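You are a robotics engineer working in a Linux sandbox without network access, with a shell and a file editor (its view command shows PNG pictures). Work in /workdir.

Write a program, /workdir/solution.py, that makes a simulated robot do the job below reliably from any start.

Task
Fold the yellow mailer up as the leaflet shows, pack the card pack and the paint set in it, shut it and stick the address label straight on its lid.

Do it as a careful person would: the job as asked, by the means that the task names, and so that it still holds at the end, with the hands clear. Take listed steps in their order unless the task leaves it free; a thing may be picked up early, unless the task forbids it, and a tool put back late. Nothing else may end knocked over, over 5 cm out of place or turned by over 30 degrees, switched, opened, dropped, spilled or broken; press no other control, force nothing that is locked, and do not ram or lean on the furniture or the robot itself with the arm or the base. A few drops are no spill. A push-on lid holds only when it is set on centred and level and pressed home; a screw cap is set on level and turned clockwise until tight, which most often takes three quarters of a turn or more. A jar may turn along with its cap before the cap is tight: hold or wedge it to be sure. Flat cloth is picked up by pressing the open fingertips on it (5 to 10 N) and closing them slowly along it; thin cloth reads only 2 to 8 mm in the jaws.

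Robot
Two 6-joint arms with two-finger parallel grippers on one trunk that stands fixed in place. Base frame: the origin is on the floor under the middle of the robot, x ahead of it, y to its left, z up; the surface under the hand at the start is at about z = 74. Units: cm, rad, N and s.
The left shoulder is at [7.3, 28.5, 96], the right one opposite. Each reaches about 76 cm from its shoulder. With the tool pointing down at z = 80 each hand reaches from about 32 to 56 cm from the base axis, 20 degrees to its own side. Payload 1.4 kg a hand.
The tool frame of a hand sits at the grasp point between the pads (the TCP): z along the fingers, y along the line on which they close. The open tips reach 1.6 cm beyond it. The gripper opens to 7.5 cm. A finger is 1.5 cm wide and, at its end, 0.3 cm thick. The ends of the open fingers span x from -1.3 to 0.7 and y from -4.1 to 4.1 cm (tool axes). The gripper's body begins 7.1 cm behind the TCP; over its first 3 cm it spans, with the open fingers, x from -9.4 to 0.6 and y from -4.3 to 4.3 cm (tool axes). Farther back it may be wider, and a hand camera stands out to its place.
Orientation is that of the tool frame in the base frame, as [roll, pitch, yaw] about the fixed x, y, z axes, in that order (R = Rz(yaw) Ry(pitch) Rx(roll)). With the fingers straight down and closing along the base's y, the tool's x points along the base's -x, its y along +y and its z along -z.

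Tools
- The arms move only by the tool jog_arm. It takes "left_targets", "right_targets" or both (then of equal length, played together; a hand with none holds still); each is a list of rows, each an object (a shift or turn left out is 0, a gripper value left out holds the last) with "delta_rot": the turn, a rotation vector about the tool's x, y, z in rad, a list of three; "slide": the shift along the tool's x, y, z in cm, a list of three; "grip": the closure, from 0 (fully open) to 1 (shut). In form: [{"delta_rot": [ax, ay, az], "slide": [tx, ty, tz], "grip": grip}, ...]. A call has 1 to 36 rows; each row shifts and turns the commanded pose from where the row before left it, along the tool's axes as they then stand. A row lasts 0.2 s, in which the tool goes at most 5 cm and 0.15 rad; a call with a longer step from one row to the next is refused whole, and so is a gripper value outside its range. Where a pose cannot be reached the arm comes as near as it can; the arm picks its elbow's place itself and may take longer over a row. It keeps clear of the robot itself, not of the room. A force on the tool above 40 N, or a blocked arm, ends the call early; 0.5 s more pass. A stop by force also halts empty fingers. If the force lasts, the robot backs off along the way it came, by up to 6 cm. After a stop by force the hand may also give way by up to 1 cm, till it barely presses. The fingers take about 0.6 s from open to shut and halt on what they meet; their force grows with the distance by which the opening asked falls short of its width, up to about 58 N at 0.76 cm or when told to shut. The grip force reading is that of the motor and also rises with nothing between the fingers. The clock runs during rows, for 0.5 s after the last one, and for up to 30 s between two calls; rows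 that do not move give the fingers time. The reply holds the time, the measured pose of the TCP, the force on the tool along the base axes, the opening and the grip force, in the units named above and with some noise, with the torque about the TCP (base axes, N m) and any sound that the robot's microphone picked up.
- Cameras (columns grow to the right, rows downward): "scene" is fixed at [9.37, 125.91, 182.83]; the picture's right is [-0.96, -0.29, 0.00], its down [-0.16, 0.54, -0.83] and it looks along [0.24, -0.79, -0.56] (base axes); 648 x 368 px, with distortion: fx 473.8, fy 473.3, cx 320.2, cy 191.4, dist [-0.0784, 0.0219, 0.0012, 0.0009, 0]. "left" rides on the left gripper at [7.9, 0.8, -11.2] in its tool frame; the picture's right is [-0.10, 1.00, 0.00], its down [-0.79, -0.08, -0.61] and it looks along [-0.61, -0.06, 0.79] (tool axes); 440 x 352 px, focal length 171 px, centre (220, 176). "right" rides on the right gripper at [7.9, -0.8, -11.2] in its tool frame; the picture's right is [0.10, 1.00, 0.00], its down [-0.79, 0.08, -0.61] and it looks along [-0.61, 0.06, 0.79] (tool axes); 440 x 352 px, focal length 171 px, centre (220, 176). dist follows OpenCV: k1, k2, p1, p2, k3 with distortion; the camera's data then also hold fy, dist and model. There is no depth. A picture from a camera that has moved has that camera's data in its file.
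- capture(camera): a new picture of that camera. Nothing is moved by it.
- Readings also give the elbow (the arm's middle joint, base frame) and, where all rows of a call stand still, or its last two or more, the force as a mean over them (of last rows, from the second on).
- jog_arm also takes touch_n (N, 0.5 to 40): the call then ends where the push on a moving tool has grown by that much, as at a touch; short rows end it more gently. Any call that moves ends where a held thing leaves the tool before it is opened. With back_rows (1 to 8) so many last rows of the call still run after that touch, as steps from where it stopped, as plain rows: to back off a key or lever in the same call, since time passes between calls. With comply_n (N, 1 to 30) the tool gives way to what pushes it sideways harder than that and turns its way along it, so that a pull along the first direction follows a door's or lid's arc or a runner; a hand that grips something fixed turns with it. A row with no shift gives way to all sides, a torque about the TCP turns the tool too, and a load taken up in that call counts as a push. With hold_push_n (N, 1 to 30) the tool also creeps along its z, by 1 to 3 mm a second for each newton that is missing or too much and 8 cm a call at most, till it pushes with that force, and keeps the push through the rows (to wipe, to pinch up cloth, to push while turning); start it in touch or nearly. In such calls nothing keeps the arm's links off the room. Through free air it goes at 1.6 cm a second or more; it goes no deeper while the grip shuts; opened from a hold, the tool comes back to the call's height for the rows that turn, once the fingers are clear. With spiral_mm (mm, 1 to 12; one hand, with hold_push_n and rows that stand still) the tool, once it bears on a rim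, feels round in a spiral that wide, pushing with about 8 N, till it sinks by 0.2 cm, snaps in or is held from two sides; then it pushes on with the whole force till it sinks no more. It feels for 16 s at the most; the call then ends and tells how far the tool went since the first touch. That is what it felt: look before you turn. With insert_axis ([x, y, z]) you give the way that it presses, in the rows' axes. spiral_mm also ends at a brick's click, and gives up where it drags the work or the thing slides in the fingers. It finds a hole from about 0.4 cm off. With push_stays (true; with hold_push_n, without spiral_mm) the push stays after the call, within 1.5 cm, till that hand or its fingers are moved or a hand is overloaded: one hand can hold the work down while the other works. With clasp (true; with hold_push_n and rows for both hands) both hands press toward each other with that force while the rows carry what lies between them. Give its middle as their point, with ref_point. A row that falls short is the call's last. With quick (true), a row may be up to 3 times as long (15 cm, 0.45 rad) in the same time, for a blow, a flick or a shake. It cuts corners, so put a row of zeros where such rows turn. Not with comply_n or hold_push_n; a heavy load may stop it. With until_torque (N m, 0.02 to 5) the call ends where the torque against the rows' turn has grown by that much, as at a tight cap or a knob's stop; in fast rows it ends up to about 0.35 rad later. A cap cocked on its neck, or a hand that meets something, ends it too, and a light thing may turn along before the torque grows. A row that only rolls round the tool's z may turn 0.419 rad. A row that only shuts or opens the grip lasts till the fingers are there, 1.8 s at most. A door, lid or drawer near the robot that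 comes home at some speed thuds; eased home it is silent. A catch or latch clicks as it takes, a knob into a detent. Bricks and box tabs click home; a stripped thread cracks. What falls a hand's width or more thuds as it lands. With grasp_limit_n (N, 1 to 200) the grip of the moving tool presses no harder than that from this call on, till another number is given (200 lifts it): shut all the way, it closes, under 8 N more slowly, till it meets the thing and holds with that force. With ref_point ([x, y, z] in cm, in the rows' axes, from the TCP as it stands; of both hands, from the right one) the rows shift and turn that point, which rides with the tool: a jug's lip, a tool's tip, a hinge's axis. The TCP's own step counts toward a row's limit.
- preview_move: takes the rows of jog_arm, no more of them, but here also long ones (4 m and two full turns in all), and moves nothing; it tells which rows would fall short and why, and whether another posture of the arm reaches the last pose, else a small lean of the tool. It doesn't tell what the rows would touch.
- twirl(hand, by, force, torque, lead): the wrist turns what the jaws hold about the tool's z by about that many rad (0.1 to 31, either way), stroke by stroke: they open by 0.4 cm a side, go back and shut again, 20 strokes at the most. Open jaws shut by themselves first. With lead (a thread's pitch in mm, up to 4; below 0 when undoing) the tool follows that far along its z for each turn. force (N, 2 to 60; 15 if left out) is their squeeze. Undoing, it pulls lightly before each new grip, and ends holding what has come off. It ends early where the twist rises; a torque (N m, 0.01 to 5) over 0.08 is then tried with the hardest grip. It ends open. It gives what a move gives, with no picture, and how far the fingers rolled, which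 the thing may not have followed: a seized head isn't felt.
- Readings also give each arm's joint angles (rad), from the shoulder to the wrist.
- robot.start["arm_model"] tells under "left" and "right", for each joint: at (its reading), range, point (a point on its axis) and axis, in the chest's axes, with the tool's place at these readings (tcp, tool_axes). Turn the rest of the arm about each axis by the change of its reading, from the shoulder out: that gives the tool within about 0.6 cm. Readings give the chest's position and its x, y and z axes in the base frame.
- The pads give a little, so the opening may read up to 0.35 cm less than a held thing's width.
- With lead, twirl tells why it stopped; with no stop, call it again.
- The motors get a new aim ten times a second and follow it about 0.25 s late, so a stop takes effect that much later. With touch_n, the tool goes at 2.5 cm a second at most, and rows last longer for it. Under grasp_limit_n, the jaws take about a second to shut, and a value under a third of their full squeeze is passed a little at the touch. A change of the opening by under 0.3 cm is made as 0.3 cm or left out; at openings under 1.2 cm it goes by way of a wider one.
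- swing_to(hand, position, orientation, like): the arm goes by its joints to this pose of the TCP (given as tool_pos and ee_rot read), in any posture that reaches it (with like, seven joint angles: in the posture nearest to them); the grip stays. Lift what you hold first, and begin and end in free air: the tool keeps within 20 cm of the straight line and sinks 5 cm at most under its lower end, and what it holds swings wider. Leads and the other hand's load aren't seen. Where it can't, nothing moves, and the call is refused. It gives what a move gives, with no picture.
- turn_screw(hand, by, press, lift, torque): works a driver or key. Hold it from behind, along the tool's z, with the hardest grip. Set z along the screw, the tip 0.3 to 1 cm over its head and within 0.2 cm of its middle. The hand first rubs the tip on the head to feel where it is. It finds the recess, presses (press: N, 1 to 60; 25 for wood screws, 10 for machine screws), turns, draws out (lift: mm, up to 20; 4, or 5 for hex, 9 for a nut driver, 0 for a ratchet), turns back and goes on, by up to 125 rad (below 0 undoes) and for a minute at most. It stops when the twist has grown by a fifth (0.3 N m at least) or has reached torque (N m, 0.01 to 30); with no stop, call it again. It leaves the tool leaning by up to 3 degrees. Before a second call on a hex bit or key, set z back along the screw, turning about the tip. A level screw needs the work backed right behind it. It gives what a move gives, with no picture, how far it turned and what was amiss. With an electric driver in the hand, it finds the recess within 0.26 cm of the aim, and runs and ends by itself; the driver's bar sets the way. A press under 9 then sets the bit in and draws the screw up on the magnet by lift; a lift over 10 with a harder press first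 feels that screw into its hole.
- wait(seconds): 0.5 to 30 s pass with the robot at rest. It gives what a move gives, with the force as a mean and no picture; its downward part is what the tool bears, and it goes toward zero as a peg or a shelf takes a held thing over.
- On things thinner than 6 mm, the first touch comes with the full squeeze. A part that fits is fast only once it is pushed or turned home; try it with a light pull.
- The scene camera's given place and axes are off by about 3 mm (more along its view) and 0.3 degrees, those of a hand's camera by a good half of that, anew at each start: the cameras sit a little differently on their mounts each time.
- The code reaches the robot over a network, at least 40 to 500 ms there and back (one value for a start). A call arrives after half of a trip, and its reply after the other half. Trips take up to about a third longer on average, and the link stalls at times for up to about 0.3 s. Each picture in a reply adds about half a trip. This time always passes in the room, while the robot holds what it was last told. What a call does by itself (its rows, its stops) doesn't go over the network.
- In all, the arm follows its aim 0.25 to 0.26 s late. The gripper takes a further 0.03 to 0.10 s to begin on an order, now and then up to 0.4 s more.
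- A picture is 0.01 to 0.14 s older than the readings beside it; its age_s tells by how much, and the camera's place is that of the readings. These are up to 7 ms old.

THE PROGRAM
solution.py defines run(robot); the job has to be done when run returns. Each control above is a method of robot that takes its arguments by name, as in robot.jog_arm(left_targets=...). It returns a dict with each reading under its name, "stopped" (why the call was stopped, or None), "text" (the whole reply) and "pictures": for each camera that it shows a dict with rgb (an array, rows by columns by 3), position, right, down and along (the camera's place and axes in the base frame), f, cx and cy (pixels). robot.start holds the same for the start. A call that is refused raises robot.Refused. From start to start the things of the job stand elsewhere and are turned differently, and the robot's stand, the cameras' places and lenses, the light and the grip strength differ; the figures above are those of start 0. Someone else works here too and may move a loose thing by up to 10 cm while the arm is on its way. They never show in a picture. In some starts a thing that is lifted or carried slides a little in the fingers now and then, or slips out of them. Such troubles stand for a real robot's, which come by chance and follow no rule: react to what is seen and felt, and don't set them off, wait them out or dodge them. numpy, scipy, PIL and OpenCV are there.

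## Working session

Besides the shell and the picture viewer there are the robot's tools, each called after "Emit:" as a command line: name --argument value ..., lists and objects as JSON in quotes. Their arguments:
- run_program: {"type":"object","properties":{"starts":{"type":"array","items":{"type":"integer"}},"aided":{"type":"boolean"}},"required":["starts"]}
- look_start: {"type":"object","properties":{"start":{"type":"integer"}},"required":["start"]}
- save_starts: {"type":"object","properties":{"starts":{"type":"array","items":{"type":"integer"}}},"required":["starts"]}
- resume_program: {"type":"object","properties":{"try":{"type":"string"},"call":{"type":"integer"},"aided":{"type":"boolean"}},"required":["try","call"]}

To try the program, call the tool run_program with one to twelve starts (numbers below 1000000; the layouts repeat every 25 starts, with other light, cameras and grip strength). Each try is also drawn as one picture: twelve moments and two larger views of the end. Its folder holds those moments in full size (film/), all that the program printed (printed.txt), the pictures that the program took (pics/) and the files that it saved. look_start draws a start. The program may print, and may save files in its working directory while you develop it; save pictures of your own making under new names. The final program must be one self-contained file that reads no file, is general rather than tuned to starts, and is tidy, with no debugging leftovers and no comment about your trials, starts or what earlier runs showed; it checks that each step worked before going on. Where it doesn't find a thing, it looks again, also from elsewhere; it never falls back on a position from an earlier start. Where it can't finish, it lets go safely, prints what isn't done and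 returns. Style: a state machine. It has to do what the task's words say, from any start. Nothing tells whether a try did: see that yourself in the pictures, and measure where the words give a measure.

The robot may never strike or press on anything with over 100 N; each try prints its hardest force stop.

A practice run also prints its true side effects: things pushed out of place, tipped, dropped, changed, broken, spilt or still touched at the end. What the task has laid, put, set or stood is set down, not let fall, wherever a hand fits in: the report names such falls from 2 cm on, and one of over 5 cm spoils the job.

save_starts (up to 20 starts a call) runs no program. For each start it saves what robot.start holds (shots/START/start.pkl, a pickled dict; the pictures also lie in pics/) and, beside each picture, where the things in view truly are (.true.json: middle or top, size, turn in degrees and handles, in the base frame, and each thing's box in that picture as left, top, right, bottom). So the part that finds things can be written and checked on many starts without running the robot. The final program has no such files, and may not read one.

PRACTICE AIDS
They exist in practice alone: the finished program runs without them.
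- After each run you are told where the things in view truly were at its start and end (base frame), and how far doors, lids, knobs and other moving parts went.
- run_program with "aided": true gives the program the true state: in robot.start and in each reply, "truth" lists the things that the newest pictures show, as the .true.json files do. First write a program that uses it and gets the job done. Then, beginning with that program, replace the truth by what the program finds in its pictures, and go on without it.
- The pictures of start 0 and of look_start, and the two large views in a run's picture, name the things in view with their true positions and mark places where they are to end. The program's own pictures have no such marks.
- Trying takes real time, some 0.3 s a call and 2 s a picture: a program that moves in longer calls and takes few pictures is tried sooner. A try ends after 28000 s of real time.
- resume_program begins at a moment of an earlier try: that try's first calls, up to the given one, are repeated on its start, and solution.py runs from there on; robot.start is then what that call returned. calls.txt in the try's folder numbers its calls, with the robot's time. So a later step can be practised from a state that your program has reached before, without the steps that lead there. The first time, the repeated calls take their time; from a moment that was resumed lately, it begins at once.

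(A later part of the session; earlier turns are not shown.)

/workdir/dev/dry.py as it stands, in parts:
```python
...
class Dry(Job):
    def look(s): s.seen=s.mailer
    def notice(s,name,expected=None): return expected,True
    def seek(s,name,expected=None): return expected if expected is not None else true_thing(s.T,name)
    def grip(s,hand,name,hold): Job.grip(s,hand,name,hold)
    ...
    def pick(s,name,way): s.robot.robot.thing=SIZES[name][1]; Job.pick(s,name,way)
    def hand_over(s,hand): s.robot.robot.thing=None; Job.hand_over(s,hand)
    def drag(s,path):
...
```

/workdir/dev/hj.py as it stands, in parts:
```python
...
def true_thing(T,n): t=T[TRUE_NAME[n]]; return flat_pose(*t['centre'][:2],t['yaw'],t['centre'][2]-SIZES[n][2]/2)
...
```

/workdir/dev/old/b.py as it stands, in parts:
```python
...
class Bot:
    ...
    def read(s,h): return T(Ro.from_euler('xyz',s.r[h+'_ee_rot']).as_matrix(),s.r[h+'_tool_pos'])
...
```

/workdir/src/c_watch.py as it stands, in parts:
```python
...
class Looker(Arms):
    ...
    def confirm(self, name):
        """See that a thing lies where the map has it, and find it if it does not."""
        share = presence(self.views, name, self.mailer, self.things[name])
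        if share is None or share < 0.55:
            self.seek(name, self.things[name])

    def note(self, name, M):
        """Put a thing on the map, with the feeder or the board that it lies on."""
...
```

```bash
cd /workdir && cat src/c_watch.py
```

```text
# ---------------------------------------------------------------- keeping the map

Shot = namedtuple('Shot', 'hand q picture')
GOODS = ('card pack', 'paint set')
BOARD, FEEDER, LID_TOP = vec(13, 21, 1.1), vec(12, 14.4, 7.5), 6.3
WORK_AREA = (GRID[..., 0] > 18) & (GRID[..., 0] < 68)


class Looker(Arms):
    """Calibrates the arms and keeps track of the mailer, the goods and the label."""

    def __init__(self, robot):
        super().__init__(robot)
        self.things = {}          # poses of the goods and the label while they lie about
        self.aboard = {}          # their poses in the mailer's frame once they are in it or on it
        self.carried = {}         # for a hand: what it carries, the tool's pose in that thing's frame, and where from
        self.locked = set()       # flaps that the tabs hold
        self.astray = set()       # things that are no longer where the map has them
        self.seen, self.doubts = self.mailer, np.zeros(len(NAMES))
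        self.views, self.table_edge = [], 0

    def shoot(self, hand):
        picture = self.robot.capture(camera=hand.name)['pictures'][hand.name]
        return Shot(hand, inverse(hand.side, camera_of(picture) @ inv(hand.mount))[0], picture)

    @staticmethod
    def view(shot):
        hand = shot.hand
        load, doubt = (hand.load, (0.012, 0.35)) if hand.target.push.any() else (0, (0.004, 0.1))
        return View(shot.picture, camera_pose(hand.side, shot.q, hand.errors, hand.mount, load), doubt)

    def scene_view(self):
        picture = self.robot.capture(camera='scene')['pictures']['scene']
        return View(picture, camera_of(picture), (0.01, 1.0))

    def viewpoints(self, hand, points, height, xs, ys):
        """Free tool poses over a stretch of the table, and the share of some points that the camera sees from each."""
        draw = self.random.uniform
        poses = np.array([tip_at(aim(vec(draw(-0.1, 1), draw(-0.9, 0.4) * hand.side, -1), turn(Z, draw(-100, 100)) @ -X),
                                 (draw(*xs), draw(*sorted(ys)), TABLE + height + draw(0, 4))) for _ in range(500)])
        poses = poses[hand.room(poses) > 2]
        self.expect(len(poses), 'nowhere to look from')
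        partner = self.other(hand).balls()
        poses = poses[self.clearance(hand, poses, 0, self.mailer.frames, partner=partner) > 3.5]
        self.expect(len(poses), 'nowhere to look from')
        right, down, ahead = np.moveaxis(apply(np.linalg.inv(poses @ hand.mount), points), -1, 0)
        shown = (np.abs(right) < 1.15 * ahead) & (np.abs(down) < 0.9 * ahead) & ((down < 0) | (np.abs(right) > 0.7 * ahead))
        for row, eye in zip(shown, (poses @ hand.mount)[:, :3, 3]):
            rays = np.linspace(points, eye, 10)[1:].reshape(-1, 3)
            row &= in_sight(self.mailer, eye, points) & np.all((cdist(rays, partner) > RADII + 0.5).all(1).reshape(9, -1), 0)
        return poses, shown.mean(1)

    # -- calibrating on the flat mailer

    def tour(self, hand, count, height, shots):
        """Add pictures of the mailer from postures unlike those of the pictures so far."""
        corners = apply(self.mailer.frames, CORNERS[:, :4]).reshape(-1, 3)
        poses, shares = self.viewpoints(hand, corners, height, (30, 52), (-6 * hand.side, 20 * hand.side))
        poses, weights = poses[shares >= min(0.5, np.median(shares))], vec(1.5, 1.5, 1.5, 1, 1, 0.7)
        for _ in range(count):
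            used = [shot.q * weights for shot in shots if shot.hand is hand]
            self.travel(hand, poses[cdist(inverse(hand.side, poses)[0] * weights, used).min(1).argmax()], 0)
            shots.append(self.shoot(hand))
        self.park(hand)

    def fit_arms(self, shots, passes):
        """Calibrate both arms. Gives the share of the pictures that agree with the result."""
        for rough in passes:
            sightings = [sighting(shot.hand.side, shot.q, shot.hand.mount, self.view(shot), self.mailer, rough) for shot in shots]
            sightings = [s for s in sightings if s]
            self.expect(len(sightings) > 0.6 * len(shots), 'the mailer does not lie where it did')
            place, errors, misfits = fit_errors(sightings, self.mailer.place, {side: hand.errors for side, hand in self.hands.items()})
            self.mailer = self.seen = Mailer(place)
            for side, hand in self.hands.items():
                hand.errors = errors[side]
                hand.target = hand.target._replace(pose=true_pose(side, hand.wanted_q, hand.errors))
        self.views = [self.view(shot) for shot in shots]
        return np.sum(misfits < 3) / len(shots)

    # -- the mailer

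    def spreads(self):
        """How far each flap may be from where it is expected; one that is locked, flat or uncreased stays so."""
        spreads = []
        for name, frame, doubt in zip(NAMES, self.mailer.frames, self.doubts):
            angle = self.mailer.angles[name]
            if name in self.locked or kind(name) in ('base', 'rim'):
                spreads.append(1 if name in self.locked else 0.1)
            else:
                idle = frame[2, 2] > 0.997 or angle == 0 and name != 'lid'
                spreads.append(max(8 if abs(angle - self.seen.angles[name]) > 3 else 1 if idle else 5, min(doubt, 20)))
        return np.array(spreads)

    def glance(self, hand):
        """A view from a hand that takes no notice of the goods or the label."""
        view = self.view(self.shoot(hand))
        poses = [*self.things.items(), *((name, self.mailer.place @ M) for name, M in self.aboard.items()),
                 *((name, hand.pose @ inv(grip)) for hand, (name, grip, _) in self.carried.items())]
        shapes = [apply(M, solid(SIZES[name] + vec(0.8, 0.8, 0.3))) for name, M in poses
                  if name != 'label' or M[2, 3] < TABLE + LID_TOP + 0.5]
        view.ignore(np.reshape(shapes, (-1, 8, 3)))
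        return view

    def interpret(self, guess, former, spreads):
        """Update the mailer from the last pictures, seeking round about if it does not fit them."""
        mailer, doubts = track(self.views, guess, former, spreads)
        fit = agreement(self.views, mailer)
        if fit < 0.15:
            spots = guess.place[:2, 3] + list(product((-7, 0, 7), repeat=2))
            moved = search(self.views, guess, spots, yaw_of(guess.place) + vec(-30, -15, 0, 15, 30))
            again = track(self.views, moved, former, spreads)
            if agreement(self.views, again[0]) > max(fit + 0.1, 0.1):
                (mailer, doubts), fit = again, 0.1
        self.expect(fit > -0.22, 'the mailer does not look as it should')
        self.mailer, self.seen, self.doubts = mailer, mailer, doubts

    def look(self, thorough=False):
        """Update the map from both hands' cameras; if `thorough`, look again while a flap's angle is in doubt."""
        beliefs = self.mailer, self.seen, self.spreads()
        self.views = [self.glance(hand) for hand in self.hands.values()]
        self.interpret(*beliefs)
        for name, M in self.things.items():
            share = presence(self.views, name, self.mailer, M)
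            if share is not None and share < 0.35:
                self.astray.add(name)
        for _ in range(2 * thorough):
            if self.doubts.max() < 9:
                return
            name = NAMES[self.doubts.argmax()]
            index = NAMES.index(name)
            points = np.vstack([apply(self.mailer.but({name: state.angles[name]}).frames[index], MARK[OWNER == index][::5])
                                for state in (self.mailer, *beliefs[:2])])
            self.views.append(self.peek(points, [hand for hand in self.hands.values() if not hand.busy], 9))
            self.interpret(*beliefs)

    def peek(self, points, hands, height):
        """Go with one of some hands to where its camera sees most of some points."""
        (x, y, _), options = points.mean(0), []
        for hand in hands:
            with suppress(Trouble):
                poses, shares = self.viewpoints(hand, points, height, (min(x, 48) - 9, x + 12), (y - 16, y + 16))
                far = np.linalg.norm((poses @ hand.mount)[:, :3, 3] - points.mean(0), axis=1)
                merits = shares - np.abs(far - 20) / 60 - 0.3 * poses[:, 2, 2] - np.linalg.norm(poses[:, :3, 3] - hand.pose[:3, 3], axis=1) / 200
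                options.append((merits.max(), hand, poses[merits.argmax()]))
        self.expect(options, 'nowhere to look from')
        _, hand, M = max(options, key=lambda option: option[0])
        self.travel(hand, M, 0)
        return self.glance(hand)

    # -- the goods and the label

    def levels(self, name, point):
        """Heights of what a thing might lie on at a point, the likeliest first."""
        if np.all(np.abs(apply(inv(self.mailer.place), point)[:2]) < (9.3, 5.9)):
            return [TABLE + (LID_TOP if name == 'label' else CARD)]
        return [TABLE + FEEDER[2]] if name == 'label' else [TABLE + BOARD[2], TABLE]

    def notice(self, name, expected=None):
        """A thing's pose in the last pictures, and whether that is certain. Half a view confirms an expected pose."""
        z = self.levels(name, vec(0, 0, 0) if expected is None else expected[:3, 3])[0]
        share, M = spot(self.views, name, self.mailer, z, WORK_AREA)
        if share < 0.25:
            return None, False
        levels = self.levels(name, M[:3, 3])
        near = np.linalg.norm(GRID[..., :2] - M[:2, 3], axis=-1) < 8
        found = [(share, M) if level == z else spot(self.views, name, self.mailer, level, near) for level in levels]
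        share, M = found[np.argmax([share - 0.06 * rank for rank, (share, _) in enumerate(found)])]
        if M is None:
            return None, False
        if abs(wrap(yaw_of(M) - (-90 if expected is None else yaw_of(expected)))) > 90:
            M = M @ pose(turn(Z, 180))
        return M, share > 0.62 or share > 0.4 and expected is not None and np.all(np.less(distance(M, expected), (1.5, 0.15)))

    def seek(self, name, expected=None):
        """Find a thing and put it on the map, looking from other viewpoints if need be."""
        for attempt in range(7):
            M, certain = self.notice(name, expected)
            if certain:
                return self.note(name, M)
            guess = expected if attempt in (0, 3) else M if attempt % 3 else None
            if guess is None:
                guess = M if M is not None and attempt == 0 else flat_pose(*self.random.uniform((28, -45), (52, 45)), 0)
            hand = self.hands[1 if guess[1, 3] > 0 else -1]
            self.park(self.other(hand))
            points = apply(guess, solid(vec(14, 14, 0))[::2])
            self.views = self.views[-1:] + [self.peek(np.r_[points, apply(guess, solid(SIZES[name])[1::2])], [hand], 13)]
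        raise Trouble('the %s is not to be seen' % name)

    def confirm(self, name):
        """See that a thing lies where the map has it, and find it if it does not."""
        share = presence(self.views, name, self.mailer, self.things[name])
        if share is None or share < 0.55:
            self.seek(name, self.things[name])

    def note(self, name, M):
        """Put a thing on the map, with the feeder or the board that it lies on."""
        self.things[name] = M
        self.astray.discard(name)
        if name != 'label':
            self.obstacles[name] = block(M, SIZES[name])
        elif M[2, 3] > TABLE + FEEDER[2] - 0.1:
            self.obstacles['feeder'] = block(M @ pose(None, (0, 2.6, -FEEDER[2])), FEEDER)
        if all(item in self.things for item in GOODS):
            first, second = (self.things[item][:3, 3] for item in GOODS)
            x, y, z = second - first
            if abs(np.hypot(x, y) - 10) < 1.5 and abs(z) < 0.5 or 'board' not in self.obstacles:
                self.obstacles['board'] = block(flat_pose(*(first + second)[:2] / 2, np.degrees(np.arctan2(-x, y))), BOARD)

    def survey(self):
        """Map the table's free stretch, the feeder, the goods and the board that they lie on."""
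        views = self.views
        for name in SIZES:
            self.views = views
            self.seek(name, self.things.get(name))
        self.table_edge, far = free_table(views)
        self.obstacles['leaflet'] = block(flat_pose(far + 11, 0, 0), (22, 200, 30))
        self.obstacles.pop('unseen', None)
```

```bash
cd /workdir && python3 - <<'E'
s=open('dev/dry.py').read()
s=s.replace("def look(s): s.seen=s.mailer","def look(s,thorough=False): s.seen=s.mailer\n    def confirm(s,name): pass")
s=s.replace("return expected if expected is not None else true_thing(s.T,name)","s.note(name,expected if expected is not None else true_thing(s.T,name))")
open('dev/dry.py','w').write(s)
E
cd dev && (timeout 500 python3 dry.py 3 2>&1 | tail -20 | cut -c1-220) & cd /workdir; cat src/g_job.py; wait
```

```text
# ---------------------------------------------------------------- the job

RIGHT, LEFT = 1, -1
FIRST, SECOND = 1, -1
ROOMY, DRAG_EFFORT, IMPOSSIBLE = 4, 4, 1000
HANDLES = ['front', *product(('inner', 'back ear'), (RIGHT, LEFT))]


class Job(Labeller):
    """The states of the job. Each does nothing that is done already, and raises Trouble if it did not work."""

    first = RIGHT

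    def angle(self, name):
        return self.mailer.angles[name]

    def hand_at(self, side):
        """The hand next to a side of the mailer."""
        return self.hands[-side]

    def park_both(self):
        for hand in sorted(self.hands.values(), key=lambda hand: -hand.pose[2, 3]):
            self.park(hand)

    # -- getting ready

    def find_mailer(self):
        self.park_both()
        views = [self.view(self.shoot(hand)) for hand in self.hands.values()] + [self.scene_view()]
        self.mailer = search(views, Mailer(np.eye(4)), list(product((30, 40, 50), (-15, -5, 5, 15))), range(0, 360, 20))
        shapes = apply(self.mailer.frames, CORNERS)
        self.expect(silhouette(views, self.mailer) > 0.3 * sum(view.total(view.clear, shapes) for view in views) + 500,
               'the flat mailer is not to be seen')

    def calibrate(self):
        """Picture the flat mailer from high up, map the table, then go on from lower down."""
        shots = [self.shoot(hand) for hand in self.hands.values()]
        for count, height, passes in ((3, 14, (True, False)), (7, 5, (True, False))):
            for hand in self.hands.values():
                self.tour(hand, count, height, shots)
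            shots += [self.shoot(hand) for hand in self.hands.values()]
            self.expect(self.fit_arms(shots, passes) > 0.8, 'the mailer moved while it was being measured')
            self.survey()
            self.park_both()

    def place_mailer(self, phase):
        """Drag the mailer to where the states of a phase have most room, unless they have enough where it is."""
        if 'lid' in self.locked:
            return
        stay = Rehearsal(self, self.mailer.place).effort(phase)
        if stay < ROOMY:
            return
        efforts = [(stay - DRAG_EFFORT, None)]
        for place in self.work_places():
            efforts.append((Rehearsal(self, place).effort(phase), place))
            if sum(effort < IMPOSSIBLE for effort, _ in efforts) > 4:
                break
        least, goal = min(efforts, key=lambda pair: pair[0])
        if goal is None:
            return
        for attempt in range(1, 9):
            self.free_hands()
            self.drag(self.slide_path(goal))
            miss = max(distance(self.mailer.place, goal) / vec(1, 0.05))
            if miss < 0.9 or miss < 3.5 and Rehearsal(self, self.mailer.place).effort(phase) < least + 1.5 * attempt:
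                return
        raise Trouble('the mailer does not follow')

    def drag(self, path):
        """Pull the mailer along a path by the flap that serves best."""
        costs = {}
        for name in HANDLES:
            flat = self.angle(name) < FLIPPED - 4
            if name in self.locked and name != 'front' or flat and not self.imagine(self.mailer, self.plan_flip, name):
                continue
            way = self.imagine(self.mailer.but({name: FLIPPED}) if flat else self.mailer, self.plan_drag, name, path)
            if way:
                costs[name] = way.cost + 0.7 * flat
                if costs[name] < 3:
                    break
        self.expect(costs, 'no flap to drag the mailer by')
        name = min(costs, key=costs.get)
        self.loosen(name)
        way = self.plan_drag(name, path)
        self.pinch(name, way)
        self.lead(way.hand, way.settings[-1], press=1)
        self.relax(way.hand, [name], 1)
        self.let_go(way.hand)
        self.look(thorough=True)

    # -- folding

    def loosen(self, name):
        """Get a flap's edge off the table."""
        if self.angle(name) < FLIPPED - 4:
            way = self.plan_flip(name)
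            self.arrive(way)
            for _ in range(4):
                self.flip(name, way)
                self.look(thorough=True)
                if self.angle(name) >= FLIPPED - 4:
                    return
            raise Trouble('a flap does not come off the table')

    def crease(self, name):
        """Bend a flap well past upright, so that it stays half up."""
        if self.angle(name) < 50:
            self.loosen(name)
            goals = (120, 110, 100) if name == 'front' else (140, 132, 124, 116)
            way = self.plan_pinch(name, self.hands.values(), ALONG[kind(name)][:2 + (name != 'front')],
                               [[{name: angle}] for angle in goals])
            self.pinch(name, way)
            self.lead(way.hand, way.settings[-1], press=5.5)
            self.relax(way.hand, [name], 3)
            self.let_go(way.hand)
            self.look(thorough=True)
            self.expect(self.angle(name) > 42, 'a flap has not taken its crease')

    def push_up(self, name, side, angle, spot, wanted):
        """Sweep a flap round until it stays at the wanted angle, or nearly."""
        hand = self.hand_at(side)
        for _ in range(2):
            if self.angle(name) < wanted and name not in self.locked:
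                self.sweep(name, self.steadied(hand, self.plan_sweep, name, hand, angle, spot), wanted + 7)
                self.look(thorough=True)
        self.expect(self.angle(name) > wanted - 8, 'a flap does not stay up')

    def stand_front(self):
        """Also settles which side is folded first: the one that leaves the nearer hand to hoist the back wall."""
        if self.angle(('front ear', self.first)) < 25:
            self.first = RIGHT if apply(self.mailer.place, 9 * Y)[1] > 0 else LEFT
            self.push_up('front', self.first, 158, (-4 * self.first, 4.8), 69)

    def fold_ears(self, which):
        side = which * self.first
        if self.angle(('outer', side)) < 35:
            self.push_up(('front ear', side), side, 148, (-1.6 * side, 4), 79)
            self.push_up(('back ear', side), side, 152, (0, 4), 80)

    def raise_side(self, which):
        side = which * self.first
        hand, outer, inner = self.hand_at(side), ('outer', side), ('inner', side)
        if self.angle(outer) < 35:
            stories = [[{outer: 48, inner: angle - 48}, {outer: 96, inner: angle - 96}] for angle in (120, 108, 96)]
            way = self.steadied(hand, self.plan_pinch, inner, [hand], (0, 2, -2), stories, 2.4, side * vec(0, 12, 25, 35, 45))
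            self.pinch(inner, way)
            self.lead(hand, way.settings[-1])
            self.relax(hand, [outer, inner])
            self.let_go(hand)
            self.look(thorough=True)
            self.expect(self.angle(outer) >= 35, 'a side wall does not stay up')

    def plan_hoist(self, side):
        """A pinch on a back ear that raises the back wall by a stage, or from half way up to the top."""
        now = self.angle('back')
        goals = [95] if now > 37 else [angle for angle in (87, 79, 71, 62, 54) if 0.58 * angle > now + 11 and angle < now + 65]
        return self.plan_pinch(('back ear', side), [self.hand_at(side)], (side, 0), [[{'back': angle}] for angle in goals],
                               2.8, -side * vec(0, 10, 20, 30, 40, 50))

    def raise_back(self):
        """One hand holds the front wall upright; the other hoists the back wall by its ear, and keeps hold."""
        if self.locked:
            return
        side = -self.first
        hand, helper, ear = self.hand_at(side), self.hand_at(-side), ('back ear', side)
        self.lift_off(hand)
        brace = self.plan_pinch('front', [helper], [5 * side], [[{'front': 89}]], 2.4, side * vec(15, 25))
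        self.pinch('front', brace)
        self.lead(helper, brace.settings[-1], press=3)
        self.lead(helper, [{}], press=10)
        for _ in range(6):
            way = self.plan_hoist(side)
            self.pinch(ear, way)
            if way.settings[-1][0]['back'] > 90:
                break
            self.lead(hand, way.settings[-1], press=3)
            self.relax(hand, ['back', ear], 2)
            self.let_go(hand)
            self.look(thorough=True)
        else:
            raise Trouble('the back wall does not come up')
        self.lead(hand, [{}], press=4)
        self.relax(helper, ['front'], 2)
        self.let_go(helper)
        self.park(helper)
        self.lead(hand, way.settings[-1], press=4)
        self.lead(hand, [{'back': 97}], press=9)
        self.mailer = self.mailer.but({'back': 90})

    def roll_side(self, which):
        """Roll a side wall over its ears and click its tabs home; the other hand holds the back wall or the other side."""
        side = which * self.first
        hand, helper = self.hand_at(side), self.hand_at(-side)
        if ('outer', side) in self.locked:
            return
        if which == FIRST:
            self.lead(helper, [{'back': 88}], press=9)
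        plan = self.plan_roll if which == FIRST else partial(self.steadied, hand, self.plan_roll)
        self.roll(side, plan(hand, side))
        if which == FIRST:
            self.jaws(hand, 1.5)
            self.lead(helper, [{'back': 97}], press=9)
        self.seat(hand, side)
        parts = ['front', 'back', *product(SIDE_PARTS, [side])]
        self.locked.update(parts)
        self.mailer = self.mailer.but(dict.fromkeys(parts, 90))
        (self.let_go if which == FIRST else self.lift_off)(helper)
        M = self.over_wall(side, 0.9, 1, 3.5)
        self.move(hand, Target(M, 1.8), loose=True)
        self.hold(hand, M, 5)
        if which == SECOND:
            self.lift_off(hand)
        self.look(thorough=True)

    # -- packing, shutting and labelling

    def in_box(self, name, M):
        return np.all(np.abs(apply(inv(self.mailer.place) @ M, solid(SIZES[name]))[:, :2]) < (9.2, 6.4))

    def pack(self, name):
        if name in self.aboard:
            return
        self.confirm(name)
        if not self.in_box(name, self.things[name]):
            way = self.plan_pack(name)
            self.pick(name, way)
            self.stow(name, way.hand, way.settings[1])
            self.look(thorough=True)
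            self.confirm(name)
            self.expect(self.in_box(name, self.things[name]), 'the %s is not in the box' % name)
        self.aboard[name] = inv(self.mailer.place) @ self.things.pop(name)
        self.obstacles.pop(name, None)
        self.astray.discard(name)

    def fold_wing(self, side):
        self.push_up(('wing', side), side, 156, (side, 4), 86)
        self.lift_off(self.hand_at(-side))

    def fold_tuck(self):
        if self.angle('tuck') < 45:
            self.crease_tuck(self.plan_tuck())
            self.look(thorough=True)
            self.expect(self.angle('tuck') > 40, 'the tuck flap has not taken its crease')

    def shut_lid(self):
        if 'lid' in self.locked:
            return
        self.shut(self.plan_shut())
        self.park_both()
        self.look(thorough=True)
        self.expect(self.angle('lid') > 82, 'the lid does not stay shut')
        self.locked.update(NAMES)
        self.mailer = self.seen = self.mailer.but({'lid': 90, 'tuck': 90})

    def stick_label(self):
        if 'label' in self.aboard:
            return
        if not self.carried:
            self.confirm('label')
            if not self.on_lid(self.things['label']):
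                self.peel(self.plan_peel())
        if self.carried:
            self.lay()
            self.look()
            self.confirm('label')
        self.expect(self.on_lid(self.things['label']), 'the label is not on the lid')
        self.astray.discard('label')
        self.aboard['label'] = inv(self.mailer.place) @ self.things.pop('label')

    def on_lid(self, M):
        return distance(M, self.label_spot())[0] < 5

    def press_label(self):
        self.rub(self.plan_rub())
        self.park_both()
        self.things['label'] = self.mailer.place @ self.aboard.pop('label')
        self.look()
        self.stick_label()

    # -- after trouble

    def free_hands(self):
        """Put back goods that are carried, let go of the mailer and park."""
        for hand, (name, grip, source) in list(self.carried.items()):
            if name in GOODS and hand.opening > 3:
                with suppress(Trouble):
                    self.travel(hand, shifted(source, 3.5 * Z))
                    self.set_down(hand, source, grip)
            if name in GOODS and hand in self.carried:
                self.hand_over(hand)
            if name in self.things:
                self.astray.add(name)
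        for hand in sorted(self.hands.values(), key=lambda hand: hand.busy is not None):
            M, hand.busy = hand.pose, None
            if M[2, 3] < TABLE + 24 and distance(M, hand.parking)[0] > 2 and hand not in self.carried:
                gape = Target(M, min(hand.opening + 2.5, OPEN))
                with suppress(Trouble):
                    self.move(hand, Target(M, hand.opening), gape, gape, loose=True, grasp_limit_n=200)
                    self.withdraw(hand, M)
        self.park_both()

    def recover(self):
        self.free_hands()
        if self.table_edge:
            self.doubts = np.maximum(self.doubts, 12)
            self.look(thorough=True)
            if self.astray:
                for name in list(self.things):
                    self.seek(name, self.things[name])


class Rehearsal(Job):
    """The job in thought, with the mailer in some place: every move goes as planned."""

    def __init__(self, job, place):
        vars(self).update(deepcopy({**vars(job), 'robot': None, 'views': []}))
        self.costs = [0]
        if place is not job.mailer.place:
            self.mailer = job.mailer.but({'place': place})
            for hand in self.hands.values():
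                hand.busy = None

    def effort(self, phase):
        """How cramped the states of a phase are; very much so for each that cannot be reached."""
        for done, (action, *arguments) in enumerate(phase.values()):
            try:
                action(self, *arguments)
            except Trouble:
                return IMPOSSIBLE * (len(phase) - done) + DRAG_EFFORT
        return np.sum(np.maximum(np.subtract(self.costs, 1.5), 0) ** 2)

    def choose(self, *arguments, **options):
        way = super().choose(*arguments, **options)
        self.costs.append(way.cost)
        return way

    def move(self, hand, *targets, **options):
        hand.target = hand.line(targets[-1:], np.inf, np.inf)[-1]
        hand.opening = max(hand.target.opening, CARD)

    def travel(self, hand, goal, opening=None):
        self.move(hand, Target(goal, opening))

    def notice(self, name, expected=None):
        return expected, True

    def skip(self, *arguments, **options):
        pass

    expect = play = jaws = wait = settle = look = confirm = seat = skip


# The states, phase by phase. After trouble the machine goes back to the start of the phase.
PHASES = {
    'get ready': {
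        'find the mailer': (Job.find_mailer,),
        'calibrate the arms': (Job.calibrate,)},
    'crease': {
        'crease the front wall': (Job.crease, 'front'),
        'crease the right back ear': (Job.crease, ('back ear', RIGHT)),
        'crease the left back ear': (Job.crease, ('back ear', LEFT)),
        'crease the right inner wall': (Job.crease, ('inner', RIGHT)),
        'crease the left inner wall': (Job.crease, ('inner', LEFT))},
    'fold the first side': {
        'stand the front wall up': (Job.stand_front,),
        'fold the first ears in': (Job.fold_ears, FIRST),
        'raise the first side wall': (Job.raise_side, FIRST),
        'raise the back wall': (Job.raise_back,),
        'roll the first side wall over': (Job.roll_side, FIRST)},
    'fold the second side': {
        'fold the second ears in': (Job.fold_ears, SECOND),
        'raise the second side wall': (Job.raise_side, SECOND),
        'roll the second side wall over': (Job.roll_side, SECOND)},
    'pack': {
        'pack the card pack': (Job.pack, 'card pack'),
        'pack the paint set': (Job.pack, 'paint set')},
    'finish': {
        'fold the right wing': (Job.fold_wing, RIGHT),
        'fold the left wing': (Job.fold_wing, LEFT),
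        'fold the tuck flap': (Job.fold_tuck,),
        'shut the lid': (Job.shut_lid,),
        'stick the label on': (Job.stick_label,),
        'press the label down': (Job.press_label,)}}
TRIES = 5


def state_table():
    """state: (action and its arguments, next state, state after trouble)."""
    rows = []
    for title, phase in PHASES.items():
        states = {'make room to ' + title: (Job.place_mailer, phase), **phase} if rows else phase
        rows += [(state, action, next(iter(states))) for state, action in states.items()]
    return {state: (action, after[0], back) for (state, action, back), after in zip(rows, rows[1:] + [[None]])}


STATES = state_table()


def work(job, state):
    """Run the machine from a state on. Gives the state that it had to give up in, if any."""
    failures, troubled = Counter(), False
    while state:
        (action, *arguments), onward, back = STATES[state]
        try:
            if troubled:
                job.recover()
            action(job, *arguments)
            state, troubled = onward, False
        except (Trouble, job.robot.Refused) as error:
            print('Could not %s: %s.' % (state, error))
            failures[state] += 1
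            if failures[state] >= TRIES:
                return state
            state, troubled = back, True
    return None


def run(robot):
    job, order = Job(robot), list(STATES)
    stuck = work(job, order[0])
    if stuck:
        with suppress(Trouble, robot.Refused):
            job.free_hands()
        print('Not done: %s.' % ', '.join(order[order.index(stuck):]))
    else:
        print('The mailer is folded, packed, shut and labelled.')
start 3 36.5 -7.1 -32 [20.0, 67.0]
ne 2277, in pack
    self.stow(name, way.hand, way.settings[1])
    ~~~~~~~~~^^^^^^^^^^^^^^^^^^^^^^^^^^^^^^^^^
  File "sol", line 1897, in stow
    self.set_down(hand, M, hold)
    ~~~~~~~~~~~~~^^^^^^^^^^^^^^^
  File "sol", line 1885, in set_down
    self.hand_over(hand, M @ inv(hold))
    ~~~~~~~~~~~~~~^^^^^^^^^^^^^^^^^^^^^
TypeError: Dry.hand_over() takes 2 positional arguments but 3 were given

  drags ['37.0 -4.0 -100 Rbe', '41.0 0.0 -90 fr Ri Li Rbe Lbe'] | undone crash cpu 24 sim 576
```

```bash
cd /workdir && sed -i 's/def hand_over(s,hand): s.robot.robot.thing=None; Job.hand_over(s,hand)/def hand_over(s,hand,M=None): s.robot.robot.thing=None; Job.hand_over(s,hand,M)/' dev/dry.py; cat src/e_pack.py src/f_label.py; cd dev;  (timeout 500 python3 dry.py 3 5 2>&1 | tail -20 | cut -c1-220) &  (timeout 500 python3 dry.py 10 14 2>&1 | tail -20 | cut -c1-220); wait
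```

```text
# ---------------------------------------------------------------- packing and shutting

BERTHS = {'card pack': 3.0, 'paint set': -3.5}


class Packer(Folder):
    """Lays the goods in the box and shuts its lid."""

    def berth(self, name):
        return self.mailer.place @ pose(turn(Z, 90), (BERTHS[name], 0.9, CARD))

    def plan_pack(self, name):
        """A grip across an item. The hand has to slant to fit in front of the upright lid.

        Near the robot it picks with less slant and the item pivots as it lands; far off it leans outward."""
        ways, width = [], SIZES[name][1]

        def across(slant, lean):
            R = turn(X, lean) @ aim(vec(sind(slant), 0, -cosd(slant)), -X)
            return tip_at(R, (-0.2, 0, 0.25 + 0.7 * sind(slant) + 2.2 * abs(sind(lean))))

        for slant, lean, end in product((34, 29, 39, 20, 10, 2), (0, 6, -6, 12, -12), (0, 180)):
            grip, hold = pose(turn(Z, end)) @ across(slant, lean), across(max(slant, 29), lean)
            here, there = self.things[name] @ grip, self.berth(name) @ hold
            keys = [(shifted(back_off(here, 4), 2 * Z), OPEN), (here, OPEN), (shifted(there, 9 * Z), width), (there, width)]
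            ways += [Way(hand, [key + (self.mailer,) for key in keys], (grip, hold), abs(slant - 34) / 20 + abs(lean) / 9)
                     for hand in self.hands.values()]
        return self.choose(ways, ['table', 'board', *GOODS], 'take the ' + name)

    def approach(self, name, way):
        """Bring a hand to a thing and find that thing again from there."""
        self.arrive(way)
        M, certain = self.notice(name, self.things[name])
        self.expect(certain and distance(M, self.things[name])[0] < 2, 'the %s is not where it was' % name)
        self.note(name, M)

    def take_up(self, name, hand, grip, balls):
        """Note that a hand carries a thing; `balls` cover it in its own frame."""
        self.carried[hand] = name, grip, self.things.pop(name) @ grip
        self.obstacles.pop(name, None)
        hand.cargo = np.c_[apply(inv(grip), balls), np.full(len(balls), 2)]

    def hand_over(self, hand, M=None):
        """Note that a hand carries nothing any more, and what it had lies below it."""
        name, grip, _ = self.carried.pop(hand)
        hand.cargo, M = np.zeros((0, 4)), hand.pose @ inv(grip) if M is None else M
        self.things[name] = flat_pose(*M[:2, 3], yaw_of(M), self.levels(name, M[:3, 3])[0])

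    def pick(self, name, way):
        hand, (grip, _), width = way.hand, way.settings, SIZES[name][1]
        self.approach(name, way)
        M = self.things[name] @ grip
        self.move(hand, shifted(M, 2.5 * Z))
        self.settle(hand)
        self.move(hand, M, speed=0.8)
        self.jaws(hand, 0, grasp_limit_n=30)
        self.clench(hand)
        self.expect(abs(hand.opening - width) < 0.6, 'the %s is not between the fingers' % name)
        self.take_up(name, hand, grip, list(product((-3, 0, 3), (-width / 4, width / 4), [0.9])))
        self.move(hand, shifted(M, 3.5 * Z))

    def set_down(self, hand, M, hold):
        self.move(hand, shifted(M, 2.5 * Z), speed=1.2)
        self.settle(hand, 0.2)
        self.move(hand, shifted(M, -0.2 * Z), pressing(M, 0, -4 * Z), speed=0.7)
        width = hand.opening
        self.hand_over(hand, M @ inv(hold))
        self.jaws(hand, width + 0.9)
        self.move(hand, Target(M, width + 0.9), back_off(M, 2.5), shifted(back_off(M, 7), 4 * Z))

    def stow(self, name, hand, hold):
        """Set the item in the jaws down in its berth; `hold` is the tool's pose in the item's frame."""
        ahead = self.mailer.place[:3, 1]
        self.travel(hand, shifted(self.berth(name) @ hold, 9 * Z - 4 * ahead))
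        self.look()
        M = self.berth(name) @ hold
        above = shifted(M, 8 * Z - 0.8 * ahead)
        (self.move if distance(above, hand.pose)[0] < 5 else self.travel)(hand, above)
        self.set_down(hand, M, hold)

    def plan_tuck(self):
        return self.plan_pinch('tuck', list(self.hands.values()), (0, 2.5, -2.5),
                               [[{'lid': -6, 'tuck': angle}] for angle in (94, 86, 78)], slants=(0, 15, -15))

    def crease_tuck(self, way):
        """Lead the tuck flap forward, then open the jaws and take it on with the upper fingertip."""
        hand = way.hand
        self.pinch('tuck', way)
        self.lead(hand, way.settings[-1], press=5)
        M, flap, begin = hand.target.pose, self.mailer.flap('tuck'), self.mailer.angles['tuck']
        spot, upper = apply(inv(flap) @ M, TIP * Z) - CARD / 2 * Z, -np.sign(M[:3, 1] @ flap[:3, 2])
        hand.busy = None

        def at(angle, share, force):
            state = self.mailer.but({'tuck': angle})
            touch = apply(state.flap('tuck'), spot)
            R = turn(self.mailer.place[:3, 0], -25 * share) @ M[:3, :3]
            opening = 1 + 2.6 * share
            push = force * unit(apply(state.flap('lid'), (spot[0], 0, 0)) - touch)
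            return pressing(tip_at(R, touch, upper * opening / 2), opening, push, upper * opening / 2)

        self.move(hand, *(at(begin + (125 - begin) * t, t, 7) for t in np.linspace(0, 1, 9)), loose=True)
        self.move(hand, at(95, 1, 4), at(65, 1, 0), at(50, 1, 0), back_off(at(50, 1, 0).pose, 5), loose=True)
        self.mailer = self.mailer.but({'lid': 0, 'tuck': 62})

    def corner(self, facing, lid, tuck, pitch, slack):
        """Jaws round the lid's edge: one fingertip on the tuck flap, the other `slack` cm off the lid."""
        mailer = self.mailer.but({'lid': lid, 'tuck': tuck})
        R = mailer.place[:3, :3] @ turn(X, pitch) @ aim(-Z, facing * X)
        touch, crease = apply(mailer.flap('tuck'), (0, 3.8, -CARD / 2)), mailer.flap('tuck')[:3, 3]
        across, normal = -facing * R[:, 1], -mailer.flap('lid')[:3, 2]
        opening = max(across @ (crease - touch), normal @ (crease - touch) / (normal @ across)) + CARD / 2 + slack
        return tip_at(R, touch, facing * opening / 2), opening, mailer

    def shut_path(self, stance, step):
        (facing, pitch), lid, tuck = stance, self.mailer.angles['lid'], self.mailer.angles['tuck']
        stages = np.array([(lid, tuck - 15, pitch, 2.2), (lid + 2, max(tuck, 90), pitch, 1.8),
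                           (max(lid + 2, 10), 122, pitch - 6, 1.2), (max(lid + 2, 26), 150, pitch - 10, 0.2),
                           (50, 150, 32, 0), (72, 146, 50, 0)])
        keys = [self.corner(facing, *(a * (1 - t) + b * t)) for a, b in zip(stages, stages[1:]) for t in np.arange(0, 1, step)]
        return [(back_off(keys[0][0], 3), keys[0][1], self.mailer)] + keys + [self.corner(facing, *stages[-1])]

    def plan_shut(self):
        ways = [Way(hand, self.shut_path(stance, 1), stance, stance[1] / 20)
                for hand in self.hands.values() for stance in product((1, -1), (15, 22, 29, 36))]
        return self.choose(ways, ['lid', 'tuck', 'front'], 'shut the lid')

    def shut(self, way):
        """Bring the lid down with the tuck flap held in, let the flap spring out in the box and press the lid home."""
        hand, facing = way.hand, way.settings[0]
        self.arrive(way)
        keys = self.shut_path(way.settings, 0.25)
        self.follow(hand, keys)
        M, opening, state = keys[-1]
        spot = apply(inv(state.flap('lid')) @ M, (0, -facing * opening / 2, TIP))

        def on_lid(lid, force):
            R = self.mailer.place[:3, :3] @ aim(-Z, facing * X)
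            touch = apply(self.mailer.flap('lid', lid), spot)
            return pressing(tip_at(R, touch, -facing * 3), 6, -force * Z, -facing * 3)

        self.move(hand, on_lid(72, 3), speed=0.5, spin=0.06, loose=True)
        for lid, force in ((80, 5), (90, 8), (90, 15)):
            self.move(hand, on_lid(lid, force), speed=0.7)
        self.wait(1)
        self.move(hand, on_lid(90, 0), shifted(on_lid(90, 0).pose, 8 * Z))
        self.mailer = self.mailer.but({'lid': 90, 'tuck': 90})


# ---------------------------------------------------------------- the label

STRIP = SIZES['label'][1] / 3


def sloping(deg):
    return vec(0, cosd(deg), -sind(deg))


class Labeller(Packer):
    """Peels the label off its feeder and sticks it on the lid."""

    label_way = None

    def label_spot(self):
        return self.mailer.place @ pose(None, (0, 0, LID_TOP))

    def on_label(self, stance, laid):
        """Tool pose in the frame of a label that is held by its near end and `laid` (0 to 1) from its far end on."""
        pitch, slant, facing = stance
        hang = pitch + 7
        bend = 1.5 * STRIP * Y - STRIP * (sloping(hang * (1 - laid) ** 2) + sloping(hang * (1 - laid ** 2)))
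        R = aim(sloping(pitch), facing * X) @ turn(Y, slant)
        return tip_at(R, bend - (1.8 * cosd(pitch) + 0.5 * abs(sind(slant))) * sloping(pitch) + 0.3 * R[:, 0])

    def plan_peel(self):
        """A pinch on the label's free end, as flat as the arm can make it both at the feeder and at the box."""
        ways = []
        for hand, stance in product(self.hands.values(), product((38, 46, 54, 62), (0, 20, -20, 35, -35), (1, -1))):
            here, spot = self.things['label'] @ self.on_label(stance, 1), self.label_spot()
            keys = [(back_off(here, 5), 6.5), (here, 6.5), (shifted(here, 9 * Z), 0),
                    (shifted(spot @ self.on_label(stance, 0), 3 * Z), 0), (spot @ self.on_label(stance, 1), 2.5)]
            ways.append(Way(hand, [key + (self.mailer,) for key in keys], stance, stance[0] / 40 + abs(stance[1]) / 40))
        return self.choose(ways, ['feeder', 'lid', 'tuck', 'front'], 'take the label')

    def peel(self, way):
        hand, stance = way.hand, way.settings
        self.approach('label', way)
        label = self.things['label']
        M = label @ self.on_label(stance, 1)
        self.move(hand, back_off(M, 2))
        self.settle(hand)
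        self.move(hand, M, speed=0.7)
        self.jaws(hand, 0, grasp_limit_n=30)
        self.clench(hand)
        self.move(hand, *(label @ self.on_label(stance, t) for t in (0.8, 0.6, 0.3, 0)), speed=0.6)
        self.move(hand, shifted(hand.target.pose, 4 * Z))
        self.take_up('label', hand, self.on_label(stance, 0), [(-2, 3.4, 1), (2, 3.4, 1)])
        self.label_way = way

    def lay(self):
        """Touch the label's far end on the lid, roll the rest down and draw the lower finger out from under it."""
        hand, stance = self.label_way.hand, self.label_way.settings
        self.travel(hand, shifted(self.label_spot() @ self.on_label(stance, 0), 3 * Z))
        self.look()
        path = [self.label_spot() @ self.on_label(stance, t) for t in np.linspace(0, 1, 5)]
        self.move(hand, shifted(path[0], Z))
        self.settle(hand)
        self.move(hand, *path, speed=0.4)
        self.hand_over(hand, self.label_spot())
        M = shifted(path[-1], 0.3 * Z)
        self.move(hand, Target(M, 2.2), speed=0.5, loose=True)
        self.move(hand, shifted(M, -2 * self.mailer.place[:3, 1]), shifted(M, 4 * Z - 4 * self.mailer.place[:3, 1]), speed=0.6)

    def plan_rub(self):
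        ways = []
        for hand, ahead, inward, facing in product(self.hands.values(), (0, 0.2), (0, 0.2, 0.4), (1, -1)):
            R = aim(vec(0, ahead, -1), -Y) if facing > 0 else aim(vec(inward * hand.side, ahead, -1), hand.side * X)
            keys = [(self.label_spot() @ tip_at(R, (0, y, z)), 4.4, self.mailer) for y, z in ((3, 4), (3, 0), (-3, 0))]
            ways.append(Way(hand, keys, R, ahead + inward + (facing < 0)))
        return self.choose(ways, ['lid', 'tuck', 'front', 'back'], 'press the label on')

    def rub(self, way):
        """Press the label on all over with the fingertips."""
        hand = way.hand
        self.arrive(way)
        for opening, y in product((0.8, 4.4), (3.4, 1.1, -1.1, -3.4)):
            M = self.label_spot() @ tip_at(way.settings, (0, y, 0))
            self.move(hand, Target(shifted(M, 1.2 * Z), opening), M, *[pressing(M, opening, -10 * Z)] * 3, M,
                      shifted(M, 1.2 * Z), speed=1.2)
        self.move(hand, shifted(M, 7 * Z))
start 10 41.2 -6.3 -79 [24.0, 70.0]
  drags ['40.0 -9.0 -75 fr'] | undone None cpu 18 sim 755
start 14 48.9 -10.4 -113 [28.0, 75.0]
  drags ['39.0 -10.0 -90 fr'] | undone None cpu 17 sim 756
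start 3 36.5 -7.1 -32 [20.0, 67.0]
  drags ['37.0 -4.0 -100 Rbe', '41.0 0.0 -90 fr Ri Li Rbe Lbe'] | undone None cpu 33 sim 783
start 5 43.7 -10.3 -114 [28.0, 77.0]
  drags ['39.0 -12.0 -85 fr', '39.0 -7.0 -90 fr Ri Li Rbe Lbe'] | undone None cpu 22 sim 781
```

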